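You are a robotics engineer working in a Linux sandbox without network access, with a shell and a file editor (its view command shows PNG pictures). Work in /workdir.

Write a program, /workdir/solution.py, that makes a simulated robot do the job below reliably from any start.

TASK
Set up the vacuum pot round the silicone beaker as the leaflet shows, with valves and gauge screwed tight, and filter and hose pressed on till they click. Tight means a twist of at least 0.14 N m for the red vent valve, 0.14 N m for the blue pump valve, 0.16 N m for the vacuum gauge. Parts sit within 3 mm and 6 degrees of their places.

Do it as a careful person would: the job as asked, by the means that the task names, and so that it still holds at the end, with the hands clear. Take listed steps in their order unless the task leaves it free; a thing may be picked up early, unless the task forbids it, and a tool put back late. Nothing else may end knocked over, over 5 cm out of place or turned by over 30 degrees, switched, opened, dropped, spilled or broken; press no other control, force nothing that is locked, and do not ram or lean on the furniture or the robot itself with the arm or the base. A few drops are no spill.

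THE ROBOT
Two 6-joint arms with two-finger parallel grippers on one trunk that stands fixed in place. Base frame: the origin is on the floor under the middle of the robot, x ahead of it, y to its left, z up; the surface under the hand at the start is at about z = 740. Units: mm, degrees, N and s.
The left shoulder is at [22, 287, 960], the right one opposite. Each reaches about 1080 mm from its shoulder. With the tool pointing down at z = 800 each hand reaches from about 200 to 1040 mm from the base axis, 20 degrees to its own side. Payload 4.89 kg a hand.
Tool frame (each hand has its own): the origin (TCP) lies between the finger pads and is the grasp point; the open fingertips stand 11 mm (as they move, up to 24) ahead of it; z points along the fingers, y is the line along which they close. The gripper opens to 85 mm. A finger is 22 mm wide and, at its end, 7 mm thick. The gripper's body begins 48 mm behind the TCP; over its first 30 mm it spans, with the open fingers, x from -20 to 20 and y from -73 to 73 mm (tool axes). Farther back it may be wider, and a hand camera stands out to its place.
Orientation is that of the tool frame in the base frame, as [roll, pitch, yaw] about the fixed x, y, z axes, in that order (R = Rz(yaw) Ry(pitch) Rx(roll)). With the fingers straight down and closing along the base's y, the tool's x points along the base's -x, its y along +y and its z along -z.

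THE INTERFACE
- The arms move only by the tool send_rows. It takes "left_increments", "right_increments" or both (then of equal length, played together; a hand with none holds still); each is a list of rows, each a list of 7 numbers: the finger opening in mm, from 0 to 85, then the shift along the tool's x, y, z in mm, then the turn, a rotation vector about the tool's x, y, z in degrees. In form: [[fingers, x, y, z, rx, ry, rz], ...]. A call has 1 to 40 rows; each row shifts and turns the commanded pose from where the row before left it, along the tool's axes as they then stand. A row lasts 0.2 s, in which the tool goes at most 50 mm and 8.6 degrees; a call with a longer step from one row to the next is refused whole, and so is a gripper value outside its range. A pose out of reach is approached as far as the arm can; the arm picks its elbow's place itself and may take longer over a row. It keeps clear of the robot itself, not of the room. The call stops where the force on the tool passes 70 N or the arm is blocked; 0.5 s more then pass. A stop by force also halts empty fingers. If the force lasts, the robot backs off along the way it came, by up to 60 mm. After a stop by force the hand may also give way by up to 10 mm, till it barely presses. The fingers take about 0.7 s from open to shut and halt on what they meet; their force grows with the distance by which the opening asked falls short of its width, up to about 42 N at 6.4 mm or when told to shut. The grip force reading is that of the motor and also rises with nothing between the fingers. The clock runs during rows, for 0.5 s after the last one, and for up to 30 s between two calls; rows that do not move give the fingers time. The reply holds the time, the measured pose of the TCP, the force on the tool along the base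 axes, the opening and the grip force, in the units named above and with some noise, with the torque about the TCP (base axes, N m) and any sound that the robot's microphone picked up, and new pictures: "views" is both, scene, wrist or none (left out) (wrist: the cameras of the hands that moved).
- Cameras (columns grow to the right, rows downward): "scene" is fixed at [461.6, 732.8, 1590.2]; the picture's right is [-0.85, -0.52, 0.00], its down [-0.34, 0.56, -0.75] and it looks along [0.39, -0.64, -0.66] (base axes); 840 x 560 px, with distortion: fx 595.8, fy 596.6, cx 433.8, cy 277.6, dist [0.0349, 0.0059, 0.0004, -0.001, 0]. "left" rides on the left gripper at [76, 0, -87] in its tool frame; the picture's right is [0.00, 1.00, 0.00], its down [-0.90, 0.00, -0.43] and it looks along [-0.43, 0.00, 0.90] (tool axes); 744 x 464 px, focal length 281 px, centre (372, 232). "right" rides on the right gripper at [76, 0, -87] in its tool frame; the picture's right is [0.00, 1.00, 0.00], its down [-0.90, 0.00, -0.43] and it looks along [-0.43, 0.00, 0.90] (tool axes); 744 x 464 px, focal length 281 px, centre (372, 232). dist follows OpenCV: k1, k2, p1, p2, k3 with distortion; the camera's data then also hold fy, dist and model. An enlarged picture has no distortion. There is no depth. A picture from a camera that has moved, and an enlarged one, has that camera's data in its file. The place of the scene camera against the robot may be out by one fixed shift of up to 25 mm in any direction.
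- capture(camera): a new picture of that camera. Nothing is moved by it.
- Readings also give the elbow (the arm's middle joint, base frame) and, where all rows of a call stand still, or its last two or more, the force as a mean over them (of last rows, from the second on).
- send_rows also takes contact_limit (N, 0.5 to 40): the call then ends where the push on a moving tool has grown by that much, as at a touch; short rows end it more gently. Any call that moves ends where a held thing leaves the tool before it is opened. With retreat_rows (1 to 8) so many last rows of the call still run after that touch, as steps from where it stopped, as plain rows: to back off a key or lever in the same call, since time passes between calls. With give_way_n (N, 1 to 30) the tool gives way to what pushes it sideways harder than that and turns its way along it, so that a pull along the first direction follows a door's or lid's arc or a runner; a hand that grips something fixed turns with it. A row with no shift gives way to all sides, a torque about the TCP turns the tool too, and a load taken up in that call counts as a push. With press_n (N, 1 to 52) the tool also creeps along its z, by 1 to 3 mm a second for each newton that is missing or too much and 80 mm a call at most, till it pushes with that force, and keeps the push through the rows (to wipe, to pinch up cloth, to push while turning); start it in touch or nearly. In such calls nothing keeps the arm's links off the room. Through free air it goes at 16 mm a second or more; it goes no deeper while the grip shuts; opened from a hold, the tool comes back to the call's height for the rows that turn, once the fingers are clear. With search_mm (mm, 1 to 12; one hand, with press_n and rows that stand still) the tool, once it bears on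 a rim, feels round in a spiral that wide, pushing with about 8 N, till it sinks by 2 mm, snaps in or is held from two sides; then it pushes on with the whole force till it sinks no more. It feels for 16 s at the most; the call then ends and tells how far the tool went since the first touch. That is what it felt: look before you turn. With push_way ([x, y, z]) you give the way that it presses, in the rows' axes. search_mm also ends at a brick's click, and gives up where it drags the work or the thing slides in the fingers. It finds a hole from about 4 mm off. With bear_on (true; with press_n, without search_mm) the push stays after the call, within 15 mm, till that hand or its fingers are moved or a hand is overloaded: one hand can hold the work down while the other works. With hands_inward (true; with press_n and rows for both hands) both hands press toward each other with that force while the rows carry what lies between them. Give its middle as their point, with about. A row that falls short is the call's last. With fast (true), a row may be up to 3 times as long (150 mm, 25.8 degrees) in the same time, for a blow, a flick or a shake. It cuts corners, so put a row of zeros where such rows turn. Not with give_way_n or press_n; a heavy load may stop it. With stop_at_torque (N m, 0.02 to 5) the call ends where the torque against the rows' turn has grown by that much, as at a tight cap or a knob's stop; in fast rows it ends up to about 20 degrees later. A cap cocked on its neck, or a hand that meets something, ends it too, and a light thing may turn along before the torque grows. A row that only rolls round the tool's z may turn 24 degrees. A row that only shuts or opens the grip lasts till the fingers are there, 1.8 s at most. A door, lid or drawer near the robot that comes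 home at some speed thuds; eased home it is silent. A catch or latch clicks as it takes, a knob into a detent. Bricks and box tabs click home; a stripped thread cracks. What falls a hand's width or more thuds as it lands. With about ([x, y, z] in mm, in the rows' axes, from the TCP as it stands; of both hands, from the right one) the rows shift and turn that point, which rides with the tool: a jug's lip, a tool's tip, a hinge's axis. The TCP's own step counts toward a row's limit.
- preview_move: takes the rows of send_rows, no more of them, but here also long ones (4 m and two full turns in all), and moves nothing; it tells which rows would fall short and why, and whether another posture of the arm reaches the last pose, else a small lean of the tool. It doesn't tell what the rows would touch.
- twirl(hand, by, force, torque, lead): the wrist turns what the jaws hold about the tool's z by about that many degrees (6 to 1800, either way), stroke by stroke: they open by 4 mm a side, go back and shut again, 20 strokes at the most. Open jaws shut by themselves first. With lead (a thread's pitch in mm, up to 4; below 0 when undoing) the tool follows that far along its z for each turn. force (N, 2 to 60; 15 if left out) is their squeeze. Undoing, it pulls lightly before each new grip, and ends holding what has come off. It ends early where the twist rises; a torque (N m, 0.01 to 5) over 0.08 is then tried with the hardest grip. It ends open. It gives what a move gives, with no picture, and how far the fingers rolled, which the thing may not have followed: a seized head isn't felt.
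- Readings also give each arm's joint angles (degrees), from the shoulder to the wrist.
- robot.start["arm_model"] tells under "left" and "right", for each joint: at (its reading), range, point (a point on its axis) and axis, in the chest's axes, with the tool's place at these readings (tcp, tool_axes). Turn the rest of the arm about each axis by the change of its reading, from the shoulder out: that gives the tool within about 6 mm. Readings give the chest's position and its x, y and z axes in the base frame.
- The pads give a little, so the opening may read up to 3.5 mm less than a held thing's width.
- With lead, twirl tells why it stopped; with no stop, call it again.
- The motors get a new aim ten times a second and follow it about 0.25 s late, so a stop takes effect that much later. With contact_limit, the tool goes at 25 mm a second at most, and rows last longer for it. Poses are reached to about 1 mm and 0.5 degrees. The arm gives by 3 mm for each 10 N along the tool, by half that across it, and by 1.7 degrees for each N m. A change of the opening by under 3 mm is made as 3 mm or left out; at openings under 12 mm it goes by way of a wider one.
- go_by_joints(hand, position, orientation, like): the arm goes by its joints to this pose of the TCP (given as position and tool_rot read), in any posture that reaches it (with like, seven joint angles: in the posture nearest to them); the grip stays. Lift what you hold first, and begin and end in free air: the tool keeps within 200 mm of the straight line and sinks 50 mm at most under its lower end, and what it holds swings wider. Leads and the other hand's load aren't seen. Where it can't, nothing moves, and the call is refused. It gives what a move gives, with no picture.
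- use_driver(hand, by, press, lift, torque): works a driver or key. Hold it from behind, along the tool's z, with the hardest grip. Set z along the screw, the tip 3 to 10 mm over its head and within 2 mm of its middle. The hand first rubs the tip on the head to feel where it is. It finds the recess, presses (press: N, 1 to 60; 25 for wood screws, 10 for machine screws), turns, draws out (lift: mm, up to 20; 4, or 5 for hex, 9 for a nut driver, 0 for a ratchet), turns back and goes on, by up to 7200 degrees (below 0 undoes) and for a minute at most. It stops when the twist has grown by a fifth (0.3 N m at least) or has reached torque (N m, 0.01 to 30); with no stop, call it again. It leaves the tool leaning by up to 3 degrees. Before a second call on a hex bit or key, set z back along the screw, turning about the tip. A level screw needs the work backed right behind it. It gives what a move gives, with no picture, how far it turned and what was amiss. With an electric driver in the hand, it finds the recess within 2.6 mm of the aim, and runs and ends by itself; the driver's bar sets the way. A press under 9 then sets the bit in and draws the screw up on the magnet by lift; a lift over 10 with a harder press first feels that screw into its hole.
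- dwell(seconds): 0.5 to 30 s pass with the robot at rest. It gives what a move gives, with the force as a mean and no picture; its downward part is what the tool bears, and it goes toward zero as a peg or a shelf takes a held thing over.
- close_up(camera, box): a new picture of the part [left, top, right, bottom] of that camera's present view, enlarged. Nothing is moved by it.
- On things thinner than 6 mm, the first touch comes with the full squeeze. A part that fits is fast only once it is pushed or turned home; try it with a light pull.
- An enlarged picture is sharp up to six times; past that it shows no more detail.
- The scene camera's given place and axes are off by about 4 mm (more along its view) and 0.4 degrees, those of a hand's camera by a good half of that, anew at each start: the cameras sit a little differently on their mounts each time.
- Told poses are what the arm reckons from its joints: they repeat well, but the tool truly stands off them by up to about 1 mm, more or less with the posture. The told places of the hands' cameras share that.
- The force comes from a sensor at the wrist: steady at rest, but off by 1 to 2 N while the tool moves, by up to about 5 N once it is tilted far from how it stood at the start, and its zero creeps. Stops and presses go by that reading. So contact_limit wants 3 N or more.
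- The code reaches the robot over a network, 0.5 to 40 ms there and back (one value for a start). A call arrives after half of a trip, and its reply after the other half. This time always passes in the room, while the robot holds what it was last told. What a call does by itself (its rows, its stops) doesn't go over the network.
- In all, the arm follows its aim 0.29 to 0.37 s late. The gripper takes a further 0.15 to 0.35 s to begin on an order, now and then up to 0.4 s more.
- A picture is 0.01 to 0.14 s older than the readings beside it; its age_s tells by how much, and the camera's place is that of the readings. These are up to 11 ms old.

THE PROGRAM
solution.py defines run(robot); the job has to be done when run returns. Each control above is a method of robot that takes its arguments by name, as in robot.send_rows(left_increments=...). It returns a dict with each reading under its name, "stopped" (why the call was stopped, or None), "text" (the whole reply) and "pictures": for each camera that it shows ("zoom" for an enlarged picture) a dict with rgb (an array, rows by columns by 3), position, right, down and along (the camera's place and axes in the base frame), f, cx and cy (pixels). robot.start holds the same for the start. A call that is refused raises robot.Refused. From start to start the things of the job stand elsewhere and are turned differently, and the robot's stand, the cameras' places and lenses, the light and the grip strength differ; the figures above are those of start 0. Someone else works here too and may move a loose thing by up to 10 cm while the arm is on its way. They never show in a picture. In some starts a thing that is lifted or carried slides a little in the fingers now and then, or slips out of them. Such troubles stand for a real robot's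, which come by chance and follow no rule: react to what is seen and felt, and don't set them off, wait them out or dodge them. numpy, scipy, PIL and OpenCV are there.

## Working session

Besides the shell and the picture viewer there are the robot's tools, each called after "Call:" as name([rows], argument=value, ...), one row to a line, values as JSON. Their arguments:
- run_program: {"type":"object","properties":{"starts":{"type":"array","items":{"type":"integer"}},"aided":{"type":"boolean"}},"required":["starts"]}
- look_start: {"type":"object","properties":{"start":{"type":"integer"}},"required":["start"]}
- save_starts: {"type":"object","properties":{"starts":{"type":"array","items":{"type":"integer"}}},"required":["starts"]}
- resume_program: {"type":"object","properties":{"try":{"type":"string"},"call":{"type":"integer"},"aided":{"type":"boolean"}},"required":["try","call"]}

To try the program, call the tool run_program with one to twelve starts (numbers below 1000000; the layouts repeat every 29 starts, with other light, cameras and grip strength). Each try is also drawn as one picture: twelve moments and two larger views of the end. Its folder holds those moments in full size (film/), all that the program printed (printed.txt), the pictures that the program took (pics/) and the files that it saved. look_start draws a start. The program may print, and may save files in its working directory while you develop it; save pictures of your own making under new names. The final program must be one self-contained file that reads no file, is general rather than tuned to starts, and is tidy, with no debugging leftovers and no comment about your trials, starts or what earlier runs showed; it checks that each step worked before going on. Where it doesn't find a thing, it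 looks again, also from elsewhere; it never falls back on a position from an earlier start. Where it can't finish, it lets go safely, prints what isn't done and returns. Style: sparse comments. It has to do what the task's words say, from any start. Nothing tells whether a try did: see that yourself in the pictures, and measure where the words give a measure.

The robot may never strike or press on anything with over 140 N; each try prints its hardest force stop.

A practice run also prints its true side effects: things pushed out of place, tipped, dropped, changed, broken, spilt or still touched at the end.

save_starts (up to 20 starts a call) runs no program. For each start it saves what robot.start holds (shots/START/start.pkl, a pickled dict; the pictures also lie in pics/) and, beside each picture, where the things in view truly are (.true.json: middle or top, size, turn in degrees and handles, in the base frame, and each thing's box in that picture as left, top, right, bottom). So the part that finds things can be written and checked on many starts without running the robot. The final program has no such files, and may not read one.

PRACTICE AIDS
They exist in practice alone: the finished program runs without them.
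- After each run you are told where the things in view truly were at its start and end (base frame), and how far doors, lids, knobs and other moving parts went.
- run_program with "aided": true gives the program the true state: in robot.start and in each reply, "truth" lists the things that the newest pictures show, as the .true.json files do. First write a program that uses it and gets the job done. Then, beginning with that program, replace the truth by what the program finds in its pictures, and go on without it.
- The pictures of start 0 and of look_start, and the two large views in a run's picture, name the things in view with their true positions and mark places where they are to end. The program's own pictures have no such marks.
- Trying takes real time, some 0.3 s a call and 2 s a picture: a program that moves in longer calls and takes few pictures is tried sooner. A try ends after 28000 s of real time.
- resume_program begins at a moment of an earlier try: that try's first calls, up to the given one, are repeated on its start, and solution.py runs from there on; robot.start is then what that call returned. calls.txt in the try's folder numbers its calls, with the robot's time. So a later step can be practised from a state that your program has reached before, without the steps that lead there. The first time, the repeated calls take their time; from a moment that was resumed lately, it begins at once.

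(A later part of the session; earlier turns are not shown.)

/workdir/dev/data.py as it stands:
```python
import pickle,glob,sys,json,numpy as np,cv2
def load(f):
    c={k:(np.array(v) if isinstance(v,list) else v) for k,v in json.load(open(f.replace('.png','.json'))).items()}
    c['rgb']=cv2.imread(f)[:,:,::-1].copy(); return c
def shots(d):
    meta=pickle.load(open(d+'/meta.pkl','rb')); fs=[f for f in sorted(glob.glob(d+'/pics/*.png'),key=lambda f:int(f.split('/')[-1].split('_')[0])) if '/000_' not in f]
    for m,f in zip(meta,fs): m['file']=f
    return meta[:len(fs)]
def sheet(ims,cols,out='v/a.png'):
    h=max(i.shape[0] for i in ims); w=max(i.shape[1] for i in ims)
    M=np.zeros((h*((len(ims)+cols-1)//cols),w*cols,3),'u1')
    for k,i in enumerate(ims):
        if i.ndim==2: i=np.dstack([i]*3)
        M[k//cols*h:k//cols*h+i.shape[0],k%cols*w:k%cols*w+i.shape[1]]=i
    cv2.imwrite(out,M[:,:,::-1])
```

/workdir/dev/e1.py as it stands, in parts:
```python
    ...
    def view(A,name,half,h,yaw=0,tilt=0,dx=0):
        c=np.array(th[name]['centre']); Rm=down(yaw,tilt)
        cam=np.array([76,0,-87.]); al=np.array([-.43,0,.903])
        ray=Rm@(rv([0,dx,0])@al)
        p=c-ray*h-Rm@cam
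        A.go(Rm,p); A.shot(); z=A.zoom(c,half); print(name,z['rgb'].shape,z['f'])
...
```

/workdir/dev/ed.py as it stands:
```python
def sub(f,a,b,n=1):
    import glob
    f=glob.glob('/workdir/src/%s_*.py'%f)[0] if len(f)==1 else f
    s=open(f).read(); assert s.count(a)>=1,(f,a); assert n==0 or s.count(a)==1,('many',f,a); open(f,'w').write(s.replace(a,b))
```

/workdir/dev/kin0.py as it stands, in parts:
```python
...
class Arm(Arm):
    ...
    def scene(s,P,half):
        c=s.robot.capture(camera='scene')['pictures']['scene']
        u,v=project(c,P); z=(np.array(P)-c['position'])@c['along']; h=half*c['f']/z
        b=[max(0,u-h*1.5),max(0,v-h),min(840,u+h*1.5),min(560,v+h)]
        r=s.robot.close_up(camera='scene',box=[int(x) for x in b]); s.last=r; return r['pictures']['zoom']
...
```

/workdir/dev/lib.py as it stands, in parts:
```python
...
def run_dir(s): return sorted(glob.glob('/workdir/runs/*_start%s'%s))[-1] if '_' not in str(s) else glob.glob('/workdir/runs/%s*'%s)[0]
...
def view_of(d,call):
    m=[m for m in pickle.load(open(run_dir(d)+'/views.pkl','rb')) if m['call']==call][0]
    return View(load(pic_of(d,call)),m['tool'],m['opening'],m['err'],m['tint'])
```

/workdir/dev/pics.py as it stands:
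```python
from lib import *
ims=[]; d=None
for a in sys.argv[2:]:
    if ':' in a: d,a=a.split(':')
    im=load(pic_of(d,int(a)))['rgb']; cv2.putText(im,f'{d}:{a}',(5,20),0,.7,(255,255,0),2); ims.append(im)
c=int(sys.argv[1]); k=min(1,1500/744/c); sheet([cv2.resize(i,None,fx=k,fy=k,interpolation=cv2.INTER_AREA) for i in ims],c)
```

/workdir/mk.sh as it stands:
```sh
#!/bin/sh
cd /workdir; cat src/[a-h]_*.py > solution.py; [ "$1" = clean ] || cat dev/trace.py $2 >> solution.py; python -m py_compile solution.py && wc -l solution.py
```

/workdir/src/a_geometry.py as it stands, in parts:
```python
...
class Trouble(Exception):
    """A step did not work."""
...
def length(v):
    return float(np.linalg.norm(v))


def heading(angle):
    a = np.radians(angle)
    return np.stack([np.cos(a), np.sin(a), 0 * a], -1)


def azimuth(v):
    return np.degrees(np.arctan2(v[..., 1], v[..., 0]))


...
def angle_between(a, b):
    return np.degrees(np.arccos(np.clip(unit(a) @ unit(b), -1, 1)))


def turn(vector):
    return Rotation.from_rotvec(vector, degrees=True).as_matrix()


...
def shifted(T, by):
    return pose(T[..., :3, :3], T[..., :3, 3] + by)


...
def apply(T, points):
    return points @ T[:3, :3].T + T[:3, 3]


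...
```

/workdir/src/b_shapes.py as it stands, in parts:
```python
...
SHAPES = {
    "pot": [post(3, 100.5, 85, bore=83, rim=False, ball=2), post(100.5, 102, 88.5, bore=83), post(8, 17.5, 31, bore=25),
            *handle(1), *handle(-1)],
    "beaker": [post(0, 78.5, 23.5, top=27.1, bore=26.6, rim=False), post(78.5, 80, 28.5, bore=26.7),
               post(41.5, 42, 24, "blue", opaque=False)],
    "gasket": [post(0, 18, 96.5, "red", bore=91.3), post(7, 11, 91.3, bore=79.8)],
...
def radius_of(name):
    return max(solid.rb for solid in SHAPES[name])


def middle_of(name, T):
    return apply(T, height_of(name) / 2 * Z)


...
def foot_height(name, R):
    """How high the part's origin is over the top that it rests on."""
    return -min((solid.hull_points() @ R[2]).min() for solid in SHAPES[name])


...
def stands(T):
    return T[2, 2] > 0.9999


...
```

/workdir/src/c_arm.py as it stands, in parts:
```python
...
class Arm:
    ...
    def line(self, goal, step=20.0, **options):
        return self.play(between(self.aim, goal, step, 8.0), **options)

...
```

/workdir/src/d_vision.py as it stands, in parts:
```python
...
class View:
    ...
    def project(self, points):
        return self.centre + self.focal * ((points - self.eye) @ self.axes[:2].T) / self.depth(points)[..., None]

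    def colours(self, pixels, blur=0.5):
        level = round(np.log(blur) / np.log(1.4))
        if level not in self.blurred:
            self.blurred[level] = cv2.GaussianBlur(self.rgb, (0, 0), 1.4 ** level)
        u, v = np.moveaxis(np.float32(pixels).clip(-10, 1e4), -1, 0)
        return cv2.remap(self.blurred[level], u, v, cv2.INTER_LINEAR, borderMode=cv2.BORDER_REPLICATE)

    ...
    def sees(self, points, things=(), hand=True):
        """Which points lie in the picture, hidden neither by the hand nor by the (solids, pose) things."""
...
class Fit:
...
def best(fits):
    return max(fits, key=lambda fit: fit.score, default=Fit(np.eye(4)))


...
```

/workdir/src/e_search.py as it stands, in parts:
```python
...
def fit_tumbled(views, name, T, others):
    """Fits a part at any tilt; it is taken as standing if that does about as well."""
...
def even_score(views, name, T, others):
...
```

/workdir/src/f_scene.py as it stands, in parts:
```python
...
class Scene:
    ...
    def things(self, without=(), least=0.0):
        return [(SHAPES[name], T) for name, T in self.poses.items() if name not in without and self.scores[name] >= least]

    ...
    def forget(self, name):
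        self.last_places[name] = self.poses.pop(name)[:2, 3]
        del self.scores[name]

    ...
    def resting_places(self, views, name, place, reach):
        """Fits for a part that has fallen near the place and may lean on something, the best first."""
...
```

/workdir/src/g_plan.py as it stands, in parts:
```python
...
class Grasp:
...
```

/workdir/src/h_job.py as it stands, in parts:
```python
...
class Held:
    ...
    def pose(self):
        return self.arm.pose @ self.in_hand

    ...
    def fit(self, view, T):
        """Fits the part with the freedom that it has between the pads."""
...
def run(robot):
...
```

```bash
cd /workdir; rm -f v/a.png; python dev/pics.py 3 045_start182:841 844 852 866 870 873 045_start181:569 590 610; sed -n '/^85[3-9] /p;/^86[0-9] /p' runs/045_start182/rows.txt
```

```text
853 r 4 g0 [ 0.7 -6.9 -0.4 -0.2  0.1  0.2] | [ 802.9  -56.  1086.1] [178.7 -58.5  93.5] F [0.4 0.6 1. ] T [-0.23, 0.15, 0.07] w 18.9 34.6
854 r 25 g0 [-24.8  -0.4  15.1   0.    0.    0. ] | [ 802.9  -56.8 1071.8] [178.6 -58.4  93.4] F [ 1.6 -0.8  1.6] T [-0.36, 0.12, 0.04] w 18.9 35.2
855 r 5 g0 [ 3.1  7.1 -2.2  0.   0.   0. ] | [ 809.9  -56.1 1076.2] [178.7 -58.5  93.5] F [-0.1  1.3  1.2] T [-0.32, 0.1, 0.03] w 18.9 34.3
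856 r 17 g0 [-17.1  -0.3  10.4   0.    0.    0. ] | [ 809.6  -55.5 1064.1] [178.6 -58.5  93.5] F [1.2 1.7 3.1] T [-0.3, 0.15, 0.09] w 18.9 34.8
857 r 1 g0 [-0.1 -0.1 -0.1  0.   0.   0. ] | [ 809.6  -55.4 1064.1] [178.6 -58.5  93.5] F [1.5 1.6 2.4] T [-0.32, 0.17, 0.11] w 18.9 35.0
858 r 3 g0 [-2.5  0.   1.5  0.   0.   0. ] | [ 809.9  -55.4 1063.8] [178.4 -58.9  93.8] F [-0.4  3.5  8.5] T [-0.19, 0.16, 0.13] w 18.9 35.0
859 r 1 g0 [0.1 0.3 0.1 0.  0.  0. ] | [ 809.9  -55.4 1063.8] [178.4 -58.9  93.8] F [-0.4  3.5  8.5] T [-0.18, 0.16, 0.12] w 18.9 34.6
860 r 10 g0 [-7.7 -0.1  4.7  0.   0.   0. ] | [ 809.9  -54.9 1063. ] [177.5 -59.7  94.6] F [-1.2  4.1 23.4] T [0.1, 0.17, 0.12] w 18.9 34.5
861 r 1 g32 [0. 0. 0. 0. 0. 0.] | [ 809.9  -54.8 1063. ] [177.7 -59.7  94.5] F [0.8 1.2 2.3] T [-0.33, 0.11, 0.08] w 32.3 0.0
862 r 5 g32 [  0.   0. -50.   0.   0.   0.] | [ 811.   -98.  1078.4] [178.7 -58.8  93.6] F [0.8 1.2 1.8] T [-0.26, 0.12, 0.07] w 32.3 0.0
863 r 2 g32 [0. 0. 0. 0. 0. 0.] | [ 811.4  -98.4 1078.1] [178.8 -58.8  93.5] F [0.6 1.4 1.8] T [-0.28, 0.11, 0.05] w 32.3 0.1
864 r 12 g0 [109.4 -42.3 -16.9 -22.3 -47.   32.5] | [ 806.9  -38.8 1134.2] [179.8 -11.6  52.2] F [-0.2 -0.7 -0.9] T [0.14, -0.04, 0.02] w 0.0 27.5
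865 r 2 g0 [0. 0. 0. 0. 0. 0.] | [ 807.2  -39.  1133.9] [179.8 -11.7  52.2] F [-0.5 -0.7 -0.7] T [0.13, -0.08, 0.02] w 0.0 27.9
867 r 3 g0 [ 1.7  1.1 22.5  0.2  0.3  0.2] | [ 812.3  -34.3 1112.9] [-179.9  -12.2   51.7] F [ 0.3  0.4 -0.7] T [-0.03, 0.03, 0.03] w 0.0 28.1
868 r 26 g0 [-5.4  0.  25.4  0.   0.   0. ] | [ 812.   -35.4 1087.7] [180.  -12.   51.7] F [ 0.1 -2.1  0.9] T [0.04, 0.02, 0.02] w 0.0 27.9
869 r 7 g0 [  3.7   0.  -47.6   0.    0.    0. ] | [ 807.9  -39.1 1134. ] [180.  -12.   51.7] F [ 0.1 -0.2 -1.1] T [0.08, 0.0, 0.02] w 0.0 28.4
```

View /workdir/v/a.png

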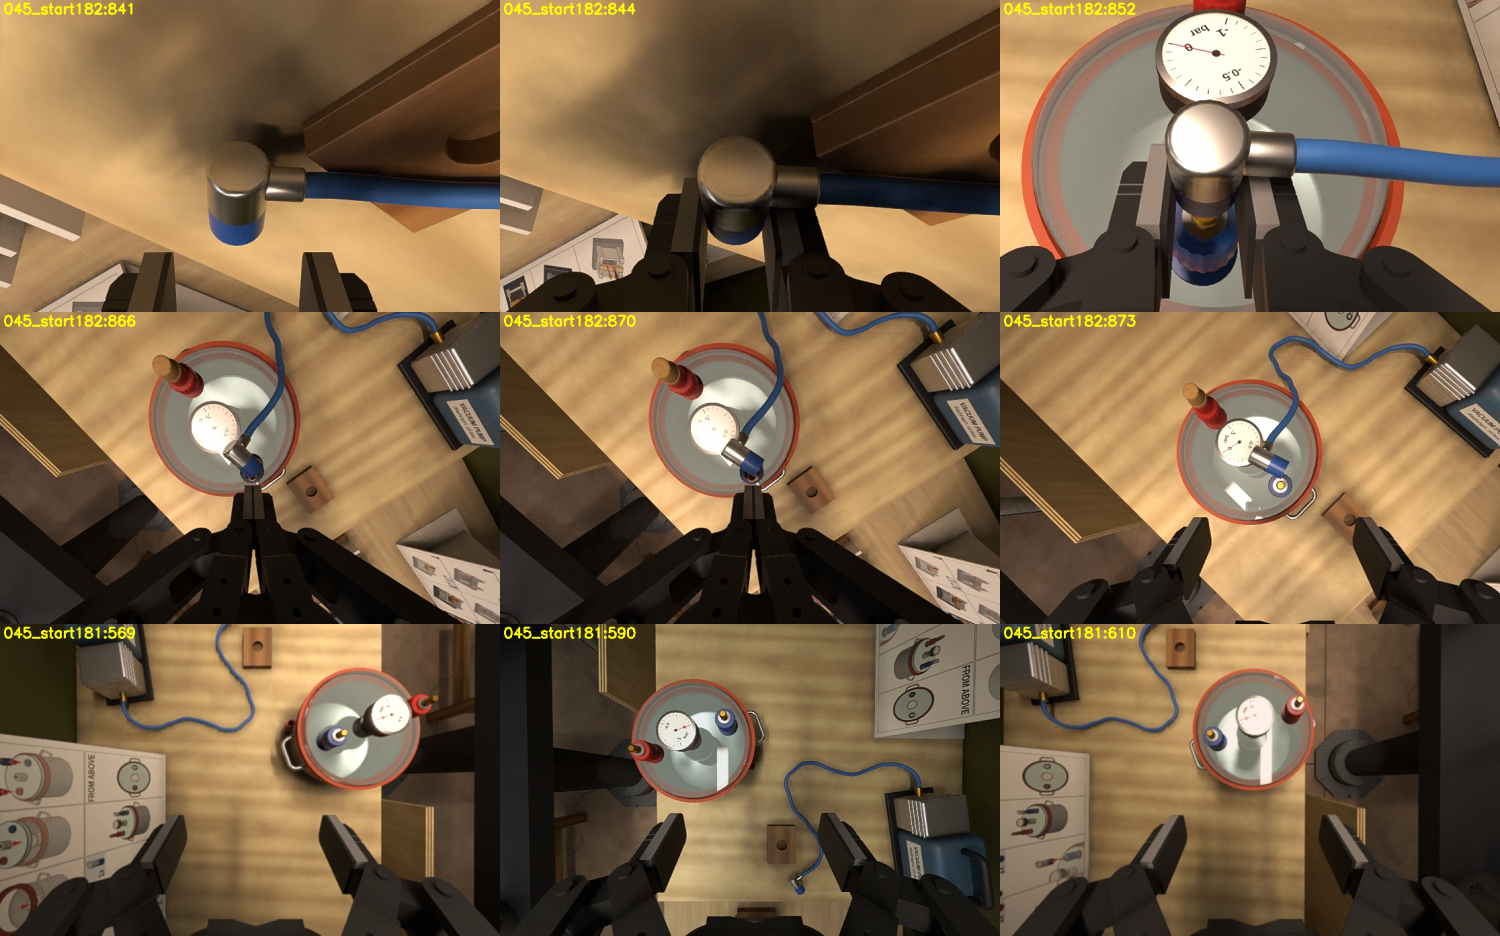

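```bash
cd /workdir; cat dev/lib.py; cat dev/t_tumble3.py; cat dev/ed.py; ls runs/045*/fall*
```

```text
import sys,glob,time; sys.path.insert(0,'/workdir/dev')
from data import *
for f in sorted(glob.glob('/workdir/src/[a-h]_*.py')): exec(compile(open(f).read(),f,'exec'))
np.set_printoptions(precision=2, suppress=True, linewidth=200)
NAMES={'pot':'vacuum pot','beaker':'silicone beaker','gasket':'rubber gasket','lid':'acrylic lid','red valve':'red vent valve','blue valve':'blue pump valve','gauge':'vacuum gauge','filter':'air filter','coupler':'blue hose coupler'}
def tint_of(m):
    im=load(m['file'])['rgb'].astype('f4'); return np.median(chroma(im[20:240,260:500]).reshape(-1,2),0)
def mkview(m,tint,shift=np.eye(4)): return View(load(m['file']),m['T'],m['w'],shift,tint)
def draw(view,pts,k=1,im=None,col=(0,255,0),gain=1.):
    if im is None: im=cv2.resize(np.clip(view.rgb*gain,0,255).astype('u1'),None,fx=k,fy=k,interpolation=cv2.INTER_CUBIC)
    for p in (view.project(pts)+.5)*k-.5: cv2.circle(im,(int(p[0]*16),int(p[1]*16)),14,col,-1,cv2.LINE_AA,4)
    return im
def run_views(d):
    ms=shots(d); err={}; tint={}
    for m in ms:
        if m['label']=='fingers' and m['arm'] not in err: err[m['arm']]=mount_error_of(mkview(m,np.zeros(2)))[0]
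        if m['label'][0] in 'LR' and m['arm'] not in tint: tint[m['arm']]=tint_of(m)
    for m in ms: m['view']=mkview(m,tint[m['arm']],err[m['arm']])
    return ms
def crop(view,P,half,size=400,gain=1.,pts=None):
    c=view.project(P); k=size/(2*half*view.focal/view.depth(P))
    M=np.array([[k,0,size/2-k*c[0]],[0,k,size/2-k*c[1]]])
    im=cv2.warpAffine(np.clip(view.rgb*gain,0,255).astype('u1'),M,(size,size),flags=cv2.INTER_CUBIC)
    if pts is not None:
        for p in view.project(pts)*k+M[:,2]: cv2.circle(im,(int(p[0]*16),int(p[1]*16)),16,(0,255,0),-1,cv2.LINE_AA,4)
    return im
def survey_views(d):
    ms=shots(d); err={}; tint={}; V={}
    for m in ms:
        if m['label']=='fingers': err[m['arm']]=mount_error_of(mkview(m,np.zeros(2)))[0]
        if m['label'] in('L1','R1'): tint[m['arm']]=tint_of(m)
    for m in ms:
        if m['label'][0] in 'LR':
            v=V[m['label']]=mkview(m,tint[m['arm']],err[m['arm']]); c=load(m['file']); k=744/232
            big=cv2.resize(c['rgb'],(int(744*k),int(464*k)),interpolation=cv2.INTER_CUBIC)
            for t in ms:
                if t['label']=='tile'+m['label']:
                    z=load(t['file']); x0,y0=[int(round(b*k)) for b in t['box'][:2]]; big[y0:y0+464,x0:x0+744]=z['rgb']
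            v.big=big; v.pic=c; v.args=(m['T'],m['w'],err[m['arm']],tint[m['arm']])
    return V,ms[-1]['truth']
def fake_zoom(v,P,half):
    k=744/232; u=v.project(P)+.5; h=half*v.focal/v.depth(P); x0,y0=(max(0,int((q-h)*k)) for q in u); x1,y1=(int((q+h)*k) for q in u)
    c=dict(v.pic); c.update(rgb=v.big[y0:y1,x0:x1],f=c['f']*k,cx=c['cx']*k-x0,cy=c['cy']*k-y0); return View(c,*v.args)

def mount_error_of(view):
    fit = best(fit_edges([view], pad_edges, shifted(view.tool, start), view.eye + start, [5, 5, 5, 0.3, 0.3, 0.3]) for start in 2.5 * np.array(list(product((-1, 1), repeat=3))))
    return np.linalg.inv(fit.pose) @ view.tool, fit.score
class FakeCam:
    def __init__(s,v): s.v=v; s.n=0
    def look(s,points=None):
        if points is None: return s.v
        s.n+=1; v=s.v; k=744/232; p=(v.project(points)+.5).clip(0,[744,464]); x0,y0=((p.min(0)-8).clip(0)*k).astype(int); x1,y1=((p.max(0)+8)*k).astype(int)
        c=dict(v.pic); c.update(rgb=v.big[y0:y1,x0:x1],f=c['f']*k,cx=c['cx']*k-x0,cy=c['cy']*k-y0); return View(c,*v.args)
def run_dir(s): return sorted(glob.glob('/workdir/runs/*_start%s'%s))[-1] if '_' not in str(s) else glob.glob('/workdir/runs/%s*'%s)[0]
def pic_of(d,call):
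    cs=[m['call'] for m in pickle.load(open(run_dir(d)+'/views.pkl','rb'))]
    return sorted(glob.glob(run_dir(d)+'/pics/*_zoom.png'),key=lambda f:int(f.split('/')[-1].split('_')[0]))[cs.index(call)-len(cs)]
def view_of(d,call):
    m=[m for m in pickle.load(open(run_dir(d)+'/views.pkl','rb')) if m['call']==call][0]
    return View(load(pic_of(d,call)),m['tool'],m['opening'],m['err'],m['tint'])
from lib import *
import lib
def cases():
    for d,name,calls,place,c,sc in (('043_start165','gasket',(159,164,169),(798.9,57.8),(810,72,977),None),('043_start168','lid',(211,214,217),(720.6,182.6),(721,188,964),196),
            ('043_start166','beaker',(106,111,116),(676.7,-2.6),(619,-46,904),None),('043_start170','beaker',(73,76,79),(738,-56),(712,-95,904),None)):
        fs=sorted(glob.glob(run_dir(d)+'/scene[0-9]*.pkl'),key=lambda f:int(f.split('scene')[-1][:-4])); f=[f for f in fs if int(f.split('scene')[-1][:-4])<calls[0]][-1]
        S=Scene(); S.__dict__.update(pickle.load(open(f,'rb'))); S.forget(name); yield d,S,name,calls,np.array(place),np.array(c)
    for f in sorted(glob.glob('runs/04[12]*/drop.pkl')):
        d=f.split('/')[1]; name,calls,t=pickle.load(open(f,'rb'))
        S=Scene(); S.__dict__.update(pickle.load(open(run_dir(d)+'/scene_drop.pkl','rb'))); yield d,S,name,calls[:3],S.last_places[name],np.array(t['centre'])
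for i,(d,S,name,calls,place,c) in enumerate(cases()):
    if i%2!=int(sys.argv[1]) or i>=int(sys.argv[2]): continue
    t0=time.time(); views=[view_of(d,k) for k in calls]; tg=tumbled_guesses; keep=[]
    lib.tumbled_guesses=lambda *a:keep.append(tg(*a)) or keep[0]
    F=S.resting_places(views,name,place,170); e=[length(middle_of(name,T)-c) for T in keep[0]]
    print(d,name,'%.0fs'%(time.time()-t0),'rank',[k for k in range(len(e)) if e[k]<8][:3],' '.join('%.2f:%.0f/%.0f'%(f.score,length(middle_of(name,f.pose)-c),angle_between(f.pose[:3,2],Z)) for f in F[:9]),flush=True)
    pickle.dump((name,S.__dict__,[f.pose for f in F]),open('v/places_%s.pkl'%d,'wb'))
def sub(f,a,b,n=1):
    import glob
    f=glob.glob('/workdir/src/%s_*.py'%f)[0] if len(f)==1 else f
    s=open(f).read(); assert s.count(a)>=1,(f,a); assert n==0 or s.count(a)==1,('many',f,a); open(f,'w').write(s.replace(a,b))
runs/045_start177/fall86.pkl
runs/045_start178/fall332.pkl
runs/045_start178/fall353.pkl
runs/045_start178/fall453.pkl
runs/045_start178/fall478.pkl
runs/045_start178/fall612.pkl
runs/045_start178/fall633.pkl
runs/045_start178/fall709.pkl
runs/045_start178/fall730.pkl
runs/045_start178/fall814.pkl
runs/045_start178/fall835.pkl
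runs/045_start179/fall392.pkl
runs/045_start179/fall455.pkl
runs/045_start180/fall399.pkl
runs/045_start181/fall353.pkl
runs/045_start181/fall411.pkl
runs/045_start182/fall528.pkl
```

```bash
cd /workdir; cat > dev/t_shade.py <<'E'
from lib import *
import re
def ratios(view,T):
    ring=heading(np.arange(0,360,15))
    dial=apply(T,np.vstack([r*ring+36*Z for r in (9,16)])); case=apply(T,np.vstack([23.3*ring+26*Z,18*ring+18*Z]))
    around=middle_of('gauge',T)+38*ring[:,:2]@view.axes[:2]
    def light(p,th): 
        p=p[view.sees(p,th)]
        return view.colours(view.project(p)[None])[0,:,2] if len(p) else np.zeros(0)
    amb=np.median(light(around,[])); th=[(SHAPES['gauge'],T)]
    return light(dial,th)/amb,light(case,th)/amb
def q(v): return np.quantile(v,[.15,.5,.85]) if len(v) else '-'
for f in sorted(glob.glob('runs/0[34]*/trace.txt')):
    d=f.split('/')[1]
    try: ms=pickle.load(open('runs/'+d+'/views.pkl','rb'))
    except Exception: continue
    for l in open(f):
        m=re.match(r'\[(\d+) \d+\]\s+(locate|inspect) ([\d. ]+) .* gauge \[([^\]]*)\] yaw (\S+) tilt (\S+) TRUE .* t(\d+)',l)
        if m and d>='036':
            c=max(v['call'] for v in ms if v['call']<=int(m[1])); v=view_of(d,c); p=np.array(m[4].split(),float); R=turn(float(m[5])*Z)@turn(float(m[6])*Y)
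            T=pose(R,p-19.5*R[:,2]*[1,1,0]); a,b=ratios(v,T); print(d,c,m[2],m[3][-10:],'tilt',m[6],m[7],'dial',len(a),q(a),'case',len(b),q(b))
E
python dev/t_shade.py
```

```text
036_start100 295 locate 0.61 0.60 tilt 0.0 0 dial 48 [1.25 1.57 1.84] case 7 [0.59 0.76 1.24]
036_start100 313 locate  0.41 0.41 tilt 0.0 54 dial 48 [0.19 0.85 1.71] case 6 [0.65 0.86 0.9 ]
036_start87 318 locate 0.60 0.61 tilt 0.0 0 dial 48 [1.77 1.95 2.06] case 7 [0.92 1.18 2.31]
036_start87 344 inspect  0.64 0.65 tilt 0.0 0 dial 48 [0.74 1.1  1.42] case 11 [0.13 0.2  1.05]
036_start96 311 locate 0.52 0.46 tilt 0.0 0 dial 48 [2.13 2.22 2.71] case 7 [0.78 1.03 1.61]
036_start96 337 inspect  0.70 0.65 tilt 0.0 0 dial 48 [0.62 0.83 1.27] case 10 [0.15 0.22 0.44]
037_start100 321 locate  0.42 0.40 tilt 0.0 54 dial 48 [0.18 0.87 1.72] case 6 [0.59 0.81 0.86]
038_start100 316 locate 0.62 0.61 tilt 54.7 54 dial 48 [1.45 1.7  1.97] case 13 [0.21 0.3  0.64]
038_start100 340 inspect  0.68 0.68 tilt 0.0 0 dial 48 [0.66 0.72 0.78] case 10 [0.11 0.14 0.53]
040_start116 323 locate 0.48 0.49 tilt 0.0 0 dial 48 [1.73 1.95 2.07] case 7 [0.66 0.89 1.32]
040_start116 349 inspect  0.69 0.69 tilt 0.0 0 dial 48 [0.77 1.24 1.46] case 11 [0.16 0.24 0.56]
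040_start117 307 locate 0.49 0.49 tilt 0.0 0 dial 48 [1.19 1.34 1.62] case 7 [0.57 0.76 1.13]
040_start117 331 inspect  0.68 0.68 tilt 0.0 0 dial 48 [0.67 0.74 0.96] case 10 [0.13 0.16 0.37]
040_start118 360 locate 0.63 0.66 tilt 0.0 0 dial 48 [1.51 1.91 2.65] case 7 [1.23 1.48 1.57]
040_start118 387 locate 0.68 0.68 tilt 0.0 0 dial 48 [1.65 1.75 1.94] case 7 [0.79 0.96 2.12]
040_start118 411 inspect  0.75 0.65 tilt 0.0 0 dial 48 [0.75 1.01 1.4 ] case 10 [0.17 0.22 0.39]
040_start120 311 locate 0.54 0.54 tilt 0.0 0 dial 48 [0.77 1.27 1.76] case 7 [0.41 0.72 1.04]
040_start120 337 inspect  0.65 0.65 tilt 0.0 0 dial 48 [0.74 1.13 1.45] case 11 [0.2  0.32 1.41]
040_start121 272 locate 0.49 0.49 tilt 0.0 0 dial 48 [0.92 1.01 1.31] case 7 [0.47 0.62 1.08]
040_start121 296 inspect  0.70 0.71 tilt 0.0 0 dial 48 [0.7  0.75 0.98] case 10 [0.13 0.17 0.22]
040_start122 317 locate 0.62 0.63 tilt 0.0 0 dial 48 [0.89 1.22 1.57] case 11 [0.28 0.39 0.66]
040_start122 343 inspect  0.64 0.60 tilt 0.0 0 dial 48 [1.04 1.23 1.51] case 11 [0.19 0.21 0.42]
040_start123 294 locate 0.56 0.57 tilt 0.0 0 dial 48 [0.9  1.15 1.5 ] case 7 [0.74 0.87 1.01]
040_start123 324 inspect  0.72 0.72 tilt 0.0 0 dial 48 [0.5  0.53 0.65] case 11 [0.12 0.15 0.42]
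040_start124 410 locate 0.55 0.55 tilt 0.0 0 dial 48 [1.42 2.05 2.57] case 7 [1.14 1.52 1.66]
040_start124 438 locate 0.68 0.68 tilt 0.0 0 dial 48 [1.54 1.66 1.84] case 7 [0.56 0.73 1.6 ]
040_start124 462 inspect  0.71 0.70 tilt 0.0 0 dial 48 [0.97 1.25 1.56] case 9 [0.17 0.36 0.92]
040_start125 295 locate 0.62 0.63 tilt 0.0 0 dial 48 [2.05 2.13 2.63] case 7 [1.16 2.01 3.13]
040_start125 321 inspect  0.70 0.61 tilt 0.0 0 dial 48 [0.8  1.13 1.5 ] case 11 [0.23 0.5  1.24]
040_start127 307 locate 0.53 0.53 tilt 0.0 0 dial 48 [0.88 1.06 1.51] case 8 [0.37 0.58 0.97]
040_start127 331 inspect  0.72 0.72 tilt 0.0 0 dial 48 [0.67 0.71 0.81] case 11 [0.12 0.15 0.22]
045_start178 314 locate 0.51 0.50 tilt 0.0 0 dial 48 [1.32 1.82 2.04] case 7 [0.42 0.78 2.01]
045_start178 392 locate  0.46 0.25 tilt 0.0 54 dial 0 - case 0 -
045_start178 422 inspect  0.38 0.38 tilt 0.0 50 dial 48 [0.5  1.16 1.39] case 11 [0.63 1.38 1.53]
045_start178 558 locate  0.35 0.28 tilt 0.0 56 dial 48 [0.69 1.05 1.42] case 11 [0.97 1.15 1.25]
045_start178 580 locate  0.41 0.42 tilt 0.0 56 dial 48 [0.59 0.72 0.84] case 11 [0.75 1.16 1.3 ]
045_start179 372 locate 0.66 0.64 tilt 0.0 0 dial 48 [0.85 1.18 1.73] case 8 [0.9  0.93 1.48]
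045_start179 412 locate 0.70 0.70 tilt 0.0 180 dial 48 [0.24 0.47 0.78] case 7 [0.5  0.56 0.68]
045_start179 436 inspect  0.34 0.34 tilt 0.0 180 dial 48 [0.03 0.07 0.25] case 10 [0.13 0.17 0.66]
045_start180 377 locate 0.67 0.68 tilt 0.0 0 dial 48 [1.27 1.42 1.81] case 11 [0.33 0.42 0.64]
045_start180 425 locate 0.59 0.59 tilt 0.0 0 dial 48 [1.6  1.79 2.08] case 11 [0.23 0.44 0.67]
045_start180 449 inspect  0.69 0.68 tilt 0.0 0 dial 48 [1.21 1.36 1.43] case 11 [0.22 0.25 0.45]
045_start181 335 locate 0.50 0.50 tilt 0.0 0 dial 48 [0.65 0.92 1.34] case 8 [0.33 0.54 0.78]
045_start181 374 locate 0.57 0.57 tilt 0.0 180 dial 48 [0.05 0.4  1.07] case 11 [0.48 0.54 0.9 ]
045_start181 432 locate 0.72 0.73 tilt 179.0 180 dial 0 - case 36 [0.1  0.44 0.6 ]
045_start181 449 locate 0.78 0.78 tilt 178.7 179 dial 0 - case 33 [0.31 0.4  0.59]
045_start181 466 locate 0.61 0.61 tilt 88.2 90 dial 48 [0.54 0.56 0.59] case 11 [0.39 0.53 0.67]
045_start181 484 locate 0.57 0.57 tilt 0.0 0 dial 48 [1.38 1.63 1.94] case 11 [0.07 0.16 0.52]
045_start181 510 inspect  0.76 0.76 tilt 0.0 0 dial 48 [0.42 0.46 0.63] case 11 [0.08 0.12 0.18]
045_start182 506 locate 0.53 0.54 tilt 0.0 0 dial 48 [1.72 2.66 3.13] case 7 [0.74 1.3  2.21]
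045_start182 550 locate 0.67 0.66 tilt 177.4 180 dial 0 - case 33 [0.16 0.7  0.91]
045_start182 567 locate 0.62 0.62 tilt 88.2 90 dial 48 [1.   1.05 1.11] case 11 [0.23 0.3  0.66]
045_start182 584 locate 0.52 0.58 tilt 0.0 0 dial 48 [2.33 2.48 2.6 ] case 7 [1.53 3.12 3.33]
045_start182 612 inspect  0.71 0.69 tilt 0.0 0 dial 48 [0.95 1.39 1.65] case 9 [0.21 0.44 1.81]
numpy/_core/fromnumeric.py:3860: RuntimeWarning: Mean of empty slice.
  return _methods._mean(a, axis=axis, dtype=dtype,
numpy/_core/_methods.py:144: RuntimeWarning: invalid value encountered in scalar divide
  ret = ret.dtype.type(ret / rcount)
```

```bash
cd /workdir; cp -r src /tmp/src_045; python - <<'E'
import sys; sys.path.insert(0,'dev')
from ed import sub
sub('e','''    return np.tensordot(cv2.remap(field, u, v, cv2.INTER_LINEAR), np.float32(heading(2 * azimuth(normals[chosen, ::-1]))[:, :2]))''',
'''    wanted = np.float32(heading(2 * azimuth(normals[chosen, ::-1]))[:, :2])
    return run[-1] ** POW * np.tensordot(cv2.remap(field, u, v, cv2.INTER_LINEAR), wanted)''')
sub('e','CELL = 2.0\n','CELL = 2.0\nPOW = 0.5\n')
sub('f','''        return sorted((fit_tumbled(views, name, T, others) for T in islice(possible, 16)), key=lambda fit: -fit.score)
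''','''        return self.fit_fallen(views, name, islice(possible, 16))

    def fit_fallen(self, views, name, guesses):
        fits = [fit_tumbled(views, name, T, self.things([name])) for T in guesses]
        above = [fit for fit in fits if fit.pose[2, 3] - foot_height(name, fit.pose[:3, :3]) > self.table - 6]
        return sorted(above, key=lambda fit: -fit.score)
''')
sub('h','''        return best(fit_tumbled(views, name, fit.pose, scene.things([name])) for fit in fits[:4])''','''        return best(scene.fit_fallen(views, name, [fit.pose for fit in fits[:4]]))''')
E
cat > dev/t_tumble4.py <<'E'
from lib import *
import lib
def cases():
    for f in ('045_start178/fall332','045_start178/fall453','045_start178/fall478','045_start179/fall392','045_start179/fall455','045_start180/fall399','045_start181/fall353','045_start181/fall411','045_start182/fall528'):
        D,calls,name,place,reach,t=pickle.load(open('runs/'+f+'.pkl','rb')); S=Scene(); S.__dict__.update(D); yield f.split('/')[0],S,name,calls,place,np.array(t['centre']),reach,t['tilt']
    for d,name,calls,place,c,sc in (('043_start165','gasket',(159,164,169),(798.9,57.8),(810,72,977),None),('043_start168','lid',(211,214,217),(720.6,182.6),(721,188,964),196),
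            ('043_start166','beaker',(106,111,116),(676.7,-2.6),(619,-46,904),None),('043_start170','beaker',(73,76,79),(738,-56),(712,-95,904),None)):
        fs=sorted(glob.glob(run_dir(d)+'/scene[0-9]*.pkl'),key=lambda f:int(f.split('scene')[-1][:-4])); f=[f for f in fs if int(f.split('scene')[-1][:-4])<calls[0]][-1]
        S=Scene(); S.__dict__.update(pickle.load(open(f,'rb'))); S.forget(name); yield d,S,name,calls,np.array(place),np.array(c),170,None
    for f in sorted(glob.glob('runs/044*/fall*.pkl'))[::2]:
        D,calls,name,place,reach,t=pickle.load(open(f,'rb')); S=Scene(); S.__dict__.update(D); yield f.split('/')[1],S,name,calls,place,np.array(t['centre']),reach,t['tilt']
lib.POW=float(sys.argv[1])
for i,(d,S,name,calls,place,c,reach,tilt) in enumerate(cases()):
    if not int(sys.argv[2])<=i<int(sys.argv[3]): continue
    t0=time.time(); views=[view_of(d,k) for k in calls]; tg=tumbled_guesses; keep=[]
    lib.tumbled_guesses=lambda *a:keep.append(tg(*a)) or keep[0]
    F=S.resting_places(views,name,place,reach); e=[length(middle_of(name,T)-c)+(abs(angle_between(T[:3,2],Z)-tilt)>15 if tilt is not None else 0)*99 for T in keep[0]]
    print(d,name,c,tilt,'%.0fs'%(time.time()-t0),'rank',[k for k in range(len(e)) if e[k]<8][:3],' '.join('%.2f:%.0f/%.0f'%(f.score,length(middle_of(name,f.pose)-c),angle_between(f.pose[:3,2],Z)) for f in F[:6]),flush=True)
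E
(python dev/t_tumble4.py 0 0 30 > /tmp/p0.txt 2>&1 &  python dev/t_tumble4.py 0.5 0 30 > /tmp/p5.txt 2>&1; wait); cat /tmp/p0.txt; echo; cat /tmp/p5.txt
```

```text
Still running in the background as job /tmp/bash_jobs.1000/e55b374ae662 (pid 12020).
```

```bash
sleep 120; cat /tmp/p0.txt; echo; cat /tmp/p5.txt; uptime
```

```text
045_start178 gauge [729. -75. 897.] 54 123s rank [0, 1, 2] 
045_start178 gauge [971.  75. 897.] 56 115s rank [] 0.49:360/0 0.36:316/79 0.32:70/74 0.32:71/74 0.32:73/74 0.29:352/91
045_start178 gauge [971.  75. 897.] 56 138s rank [83, 99, 119] 0.52:96/54 0.52:96/51 0.51:95/36 0.51:84/39 0.50:88/32 0.50:89/34
045_start179 gauge [744. -81. 897.] 180 129s rank [0, 1, 2] 
045_start179 gauge [ 683.   48. 1029.] 134 105s rank [0, 1, 2] 0.74:2/134 0.74:2/134 0.74:2/134 0.74:2/134 0.74:2/134 0.74:2/134

045_start178 gauge [729. -75. 897.] 54 126s rank [0, 1, 2] 
045_start178 gauge [971.  75. 897.] 56 114s rank [] 0.49:360/0 0.36:316/79 0.32:70/74 0.32:71/74 0.32:71/74 0.32:73/74
045_start178 gauge [971.  75. 897.] 56 136s rank [60, 81, 92] 0.52:96/54 0.52:96/51 0.51:95/36 0.51:84/39 0.50:88/32 0.50:89/34
045_start179 gauge [744. -81. 897.] 180 128s rank [0, 1, 2] 
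045_start179 gauge [ 683.   48. 1029.] 134 105s rank [0, 1, 2] 0.74:2/134 0.74:2/134 0.74:2/134 0.74:2/134 0.74:2/134 0.74:2/134
 12:54:12 up 12:27,  0 users,  load average: 4.31, 4.36, 2.75
```

```bash
cd /workdir; kill -- -$(cat /tmp/bash_jobs.1000/e55b374ae662/pid); env | grep -i thread; python - <<'E'
import sys; sys.path.insert(0,'dev')
from ed import sub
sub('e','''    """Fits a part at any tilt; it is taken as standing if that does about as well."""''','''    """Fits for a part at any tilt and standing; standing is favoured if it does about as well."""''')
sub('e','''    return best([Fit(fit.pose, even_score(views, name, fit.pose, others)), Fit(level.pose, even_score(views, name, level.pose, others) + 0.01)])''','''    return [Fit(at, even_score(views, name, at, others) + 0.01 * stands(at)) for at in (fit.pose, level.pose)]''')
sub('f','''        fits = [fit_tumbled(views, name, T, self.things([name])) for T in guesses]''','''        fits = [fit for T in guesses for fit in fit_tumbled(views, name, T, self.things([name]))]''')
E
export OMP_NUM_THREADS=1 OPENBLAS_NUM_THREADS=1; (timeout 500 python dev/t_tumble4.py 0 0 9 > /tmp/p0.txt 2>&1 &  timeout 500 python dev/t_tumble4.py 0.5 0 9 > /tmp/p5.txt 2>&1; wait); cat /tmp/p0.txt; echo; cat /tmp/p5.txt
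```

```text
045_start178 gauge [729. -75. 897.] 54 77s rank [0, 1, 2] 0.65:4/55 0.65:4/55 0.65:4/55 0.65:4/55 0.65:4/55 0.65:4/55
045_start178 gauge [971.  75. 897.] 56 62s rank [] 0.49:360/0 0.46:356/49 0.46:356/49 0.45:355/25 0.44:354/23 0.42:355/41
045_start178 gauge [971.  75. 897.] 56 76s rank [83, 99, 119] 0.52:96/54 0.52:96/51 0.51:95/36 0.51:84/39 0.50:88/32 0.50:89/34
045_start179 gauge [744. -81. 897.] 180 63s rank [0, 1, 2] 0.71:1/176 0.71:1/176 0.71:1/176 0.71:1/177 0.71:2/175 0.71:2/175
045_start179 gauge [ 683.   48. 1029.] 134 60s rank [0, 1, 2] 0.74:2/134 0.74:2/134 0.74:2/134 0.74:2/134 0.74:2/134 0.74:2/134
045_start180 gauge [641. -38. 897.] 0 71s rank [0, 1, 2] 0.67:4/0 0.67:4/0 0.67:4/0 0.67:4/0 0.66:4/0 0.66:4/0
045_start181 gauge [ 735. -103.  897.] 180 56s rank [0, 1, 2] 0.76:1/178 0.76:1/177 0.76:1/178 0.76:1/178 0.76:1/177 0.76:1/177

045_start178 gauge [729. -75. 897.] 54 78s rank [0, 1, 2] 0.65:4/55 0.65:4/55 0.65:4/55 0.65:4/55 0.65:4/55 0.65:4/55
045_start178 gauge [971.  75. 897.] 56 63s rank [] 0.49:360/0 0.46:356/49 0.46:356/49 0.45:355/25 0.44:350/50 0.42:355/41
045_start178 gauge [971.  75. 897.] 56 75s rank [60, 81, 92] 0.52:96/54 0.52:96/51 0.51:95/36 0.51:84/39 0.50:88/32 0.50:89/34
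045_start179 gauge [744. -81. 897.] 180 58s rank [0, 1, 2] 0.71:1/176 0.71:1/176 0.71:1/176 0.71:1/177 0.71:2/175 0.71:2/175
045_start179 gauge [ 683.   48. 1029.] 134 58s rank [0, 1, 2] 0.74:2/134 0.74:2/134 0.74:2/134 0.74:2/134 0.74:2/134 0.74:2/134
045_start180 gauge [641. -38. 897.] 0 63s rank [0, 1, 2] 0.67:4/0 0.67:4/0 0.67:4/0 0.67:4/0 0.66:4/0 0.66:4/0
045_start181 gauge [ 735. -103.  897.] 180 63s rank [0, 1, 2] 0.76:1/178 0.76:1/177 0.76:1/178 0.76:1/178 0.76:1/177 0.76:1/177
```

```bash
cd /workdir; python - <<'E'
import sys; sys.path.insert(0,'dev')
from ed import sub
sub('e','''    wanted = np.float32(heading(2 * azimuth(normals[chosen, ::-1]))[:, :2])
    return run[-1] ** POW * np.tensordot(cv2.remap(field, u, v, cv2.INTER_LINEAR), wanted)''','''    return np.tensordot(cv2.remap(field, u, v, cv2.INTER_LINEAR), np.float32(heading(2 * azimuth(normals[chosen, ::-1]))[:, :2]))''')
sub('e','POW = 0.5\n','')
sub('g','''            yield Grasp(tool, hold, cost)
            for slide''','''            yield Grasp(tool, hold, cost)
            if "valve" in name:  # with the fingertips above the hose
                yield Grasp(shifted(tool, 6.5 * Z), hold, cost + 1.5)
            for slide''')
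sub('h','''missed + 9, 6)''','''missed + 9, 12)''')
sub('h','''        rise = 2.0 if radius_of(name) > 25 else 0.5
''','''        rise = 2.0 if radius_of(name) > 25 or name in scene.last_places else 0.5
''')
sub('h','''        arm.line(shifted(tool, -18 * Z), 1.0, contact_limit=38)
''','''        met_nothing = arm.line(shifted(tool, -18 * Z), 1.0, contact_limit=38)
''')
sub('h','''        if not arm.clicked:
            arm.opening = 85.0
''','''        if met_nothing and not arm.clicked:
            self.scene.built.remove(name)
            self.scene.forget(name)
            raise Trouble(f"the {name} has come off")
        if not arm.clicked:
            arm.opening = 85.0
''')
E
grep -n "def touch" -A22 src/h_job.py; cat dev/t_plan.py; grep -h "ok press" -B3 runs/04*/trace.txt | head -20
```

```text
386:    def touch(self, T, above, below):
387-        """Brings the held part over T and lowers it till it bears; tells its height over T."""
388-        arm, start = self.held.arm, self.held.tool_for(shifted(T, above * Z))
389-        clear = shifted(arm.aim, max(0, start[2, 3] - arm.aim[2, 3]) * Z)
390-        arm.play(np.concatenate([between(arm.aim, clear, 3, 3), between(clear, start, 3, 3)]))
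391-        return self.lower(shifted(T, -below * Z)) - below
392-
393-    def set_on(self, name, goal):
394-        """Lowers the held part onto its seat, feeling round if it misses."""
395-        landing, goal = LANDINGS[name], self.hover(name, goal)
396-        sight = azimuth(goal[:3, 3] - apply(self.held.arm.pose, CAMERA_PLACE))
397-        along, across, missed = heading(sight), heading(sight + 90), landing.missed
398-        if landing.beside:
399-            missed = self.touch(shifted(goal, landing.beside * across), missed + 9, 12)
400-        below = landing.missed - landing.rest + 5 - missed
401-        for i, j in sorted(product(range(-3, 4), repeat=2), key=lambda step: np.hypot(step[0] + 0.1, 1.6 * step[1]))[:21]:
402-            if self.touch(shifted(goal, landing.spacing * (i * along + j * across)), missed + 4, below) < missed - landing.sink:
403-                return
404-        raise Trouble(f"the {name} doesn't go on")
405-
406-    def push_on(self, arm):
407-        """Pushes the held part down its nipple, which leads it sideways."""
408-        home = arm.pose[2, 3] - (self.held.pose[2, 3] - self.scene.seat(self.held.name)[2])
from lib import *
class Rob: pass
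d,call,name=sys.argv[1:4]
S=Scene(); S.__dict__.update(pickle.load(open(run_dir(d)+'/scene%s.pkl'%call,'rb')))
r=Rob(); r.start=pickle.load(open(run_dir(d)+'/start.pkl','rb')); arms=[Arm(r,'left'),Arm(r,'right')]; P=Planner(S,arms); t0=time.time(); T=S.poses[name]
def tl(t): return '%.0f@%.0f'%(angle_between(t[:3,2],-Z),azimuth(-t[:3,0]))
picks=P.picks(name,T); print(d,len(picks),['%s %.1f at%.0f o%.0f %s'%(p.arm.name[0],p.cost,p.grasp.hold.at,p.grasp.hold.opening,tl(p.grasp.tool)) for p in picks[:8]],len(P.free_spots(name)))
p=P.bring(name); a=p.grasp.tool; b=p.goal@np.linalg.inv(T)@a
print(name,'%.0f'%angle_between(T[:3,2],Z),'%.0fs'%(time.time()-t0),p.arm.name,'cost %.1f'%p.cost,p.final,p.grasp.hold,tl(a),tl(b),p.goal[:3,3],'%.0f'%angle_between(p.goal[:3,2],Z),flush=True)
[438 887] STROKE filter left 1 lean 12 tw 96 hi
[441 897]   support True 0.67 0.56 by [ 0.5 -0.6 -0.3] seat [ 790.7   86.5 1042.6] red valve [ 790.7   86.5 1002.9] yaw -1 tilt 0.0 TRUE [791.0, 88.0] 1002.0 y-167.0 t0
[443 905]     > left ['heard: snap'] F [ 1.5 -1.3 22.1] w 0.0
[444 908]   ok press None
--
[476 973] STROKE coupler right 1 lean 12 tw -104 hi
[479 978]   support True 0.69 0.32 by [-1.2 -0.4 -0.1] seat [ 780.6  -31.5 1043.5] blue valve [ 780.6  -31.5 1003.8] yaw -0 tilt 0.0 TRUE [781.0, -32.0] 1002.0 y-160.0 t0
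[481 986]     > right ['heard: snap'] F [ 0.5 -4.1 25.5] w 0.0
[482 988]   ok press None
--
[428 861] STROKE coupler right 1 lean 0 tw -16 hi
[431 870]   support True 0.71 0.40 by [-0.3 -0.5 -0.9] seat [ 650.   -35.  1041.8] blue valve [ 650.   -35.  1002.1] yaw 1 tilt 0.0 TRUE [649.0, -33.0] 1002.0 y-173.0 t0
[433 878]     > right ['heard: snap'] F [-6.8 -4.7 29.6] w 0.0
[434 880]   ok press None
--
[479 967] STROKE filter left 1 lean 0 tw -0 hi
[484 977]   support True 0.76 0.56 by [ 0.5 -0.5  0.8] seat [ 789.    93.2 1041.5] red valve [ 789.    93.2 1001.8] yaw -0 tilt 0.0 TRUE [788.0, 94.0] 1002.0 y-96.0 t0
[486 985]     > left ['heard: snap'] F [ 2.5 -0.4 25.1] w 0.0
[487 987]   ok press None
--
```

```bash
cd /workdir; python - <<'E'
import sys; sys.path.insert(0,'dev')
from ed import sub
sub('h','''missed + 9, 12)''','''missed + 9, 6)''')
E
OMP_NUM_THREADS=1 python dev/t_plan.py 045_start177 341 "blue valve"; ./mk.sh
```

```text
045_start177 20 ['r 2.2 at26 o42 45@41', 'r 2.3 at26 o42 30@41', 'r 2.3 at26 o42 45@-139', 'r 2.3 at26 o42 30@-139', 'r 2.9 at26 o42 45@-139', 'r 3.8 at26 o42 30@41', 'r 3.8 at26 o42 30@-139', 'r 4.9 at35 o34 45@-139'] 8
blue valve 90 27s right cost 18.6 False Hold(at=26, floor=2.5, width=26.8, opening=42, squeeze=0.0) 45@41 45@41 [ 655.56 -173.64  890.97] 90
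2086 solution.py
```

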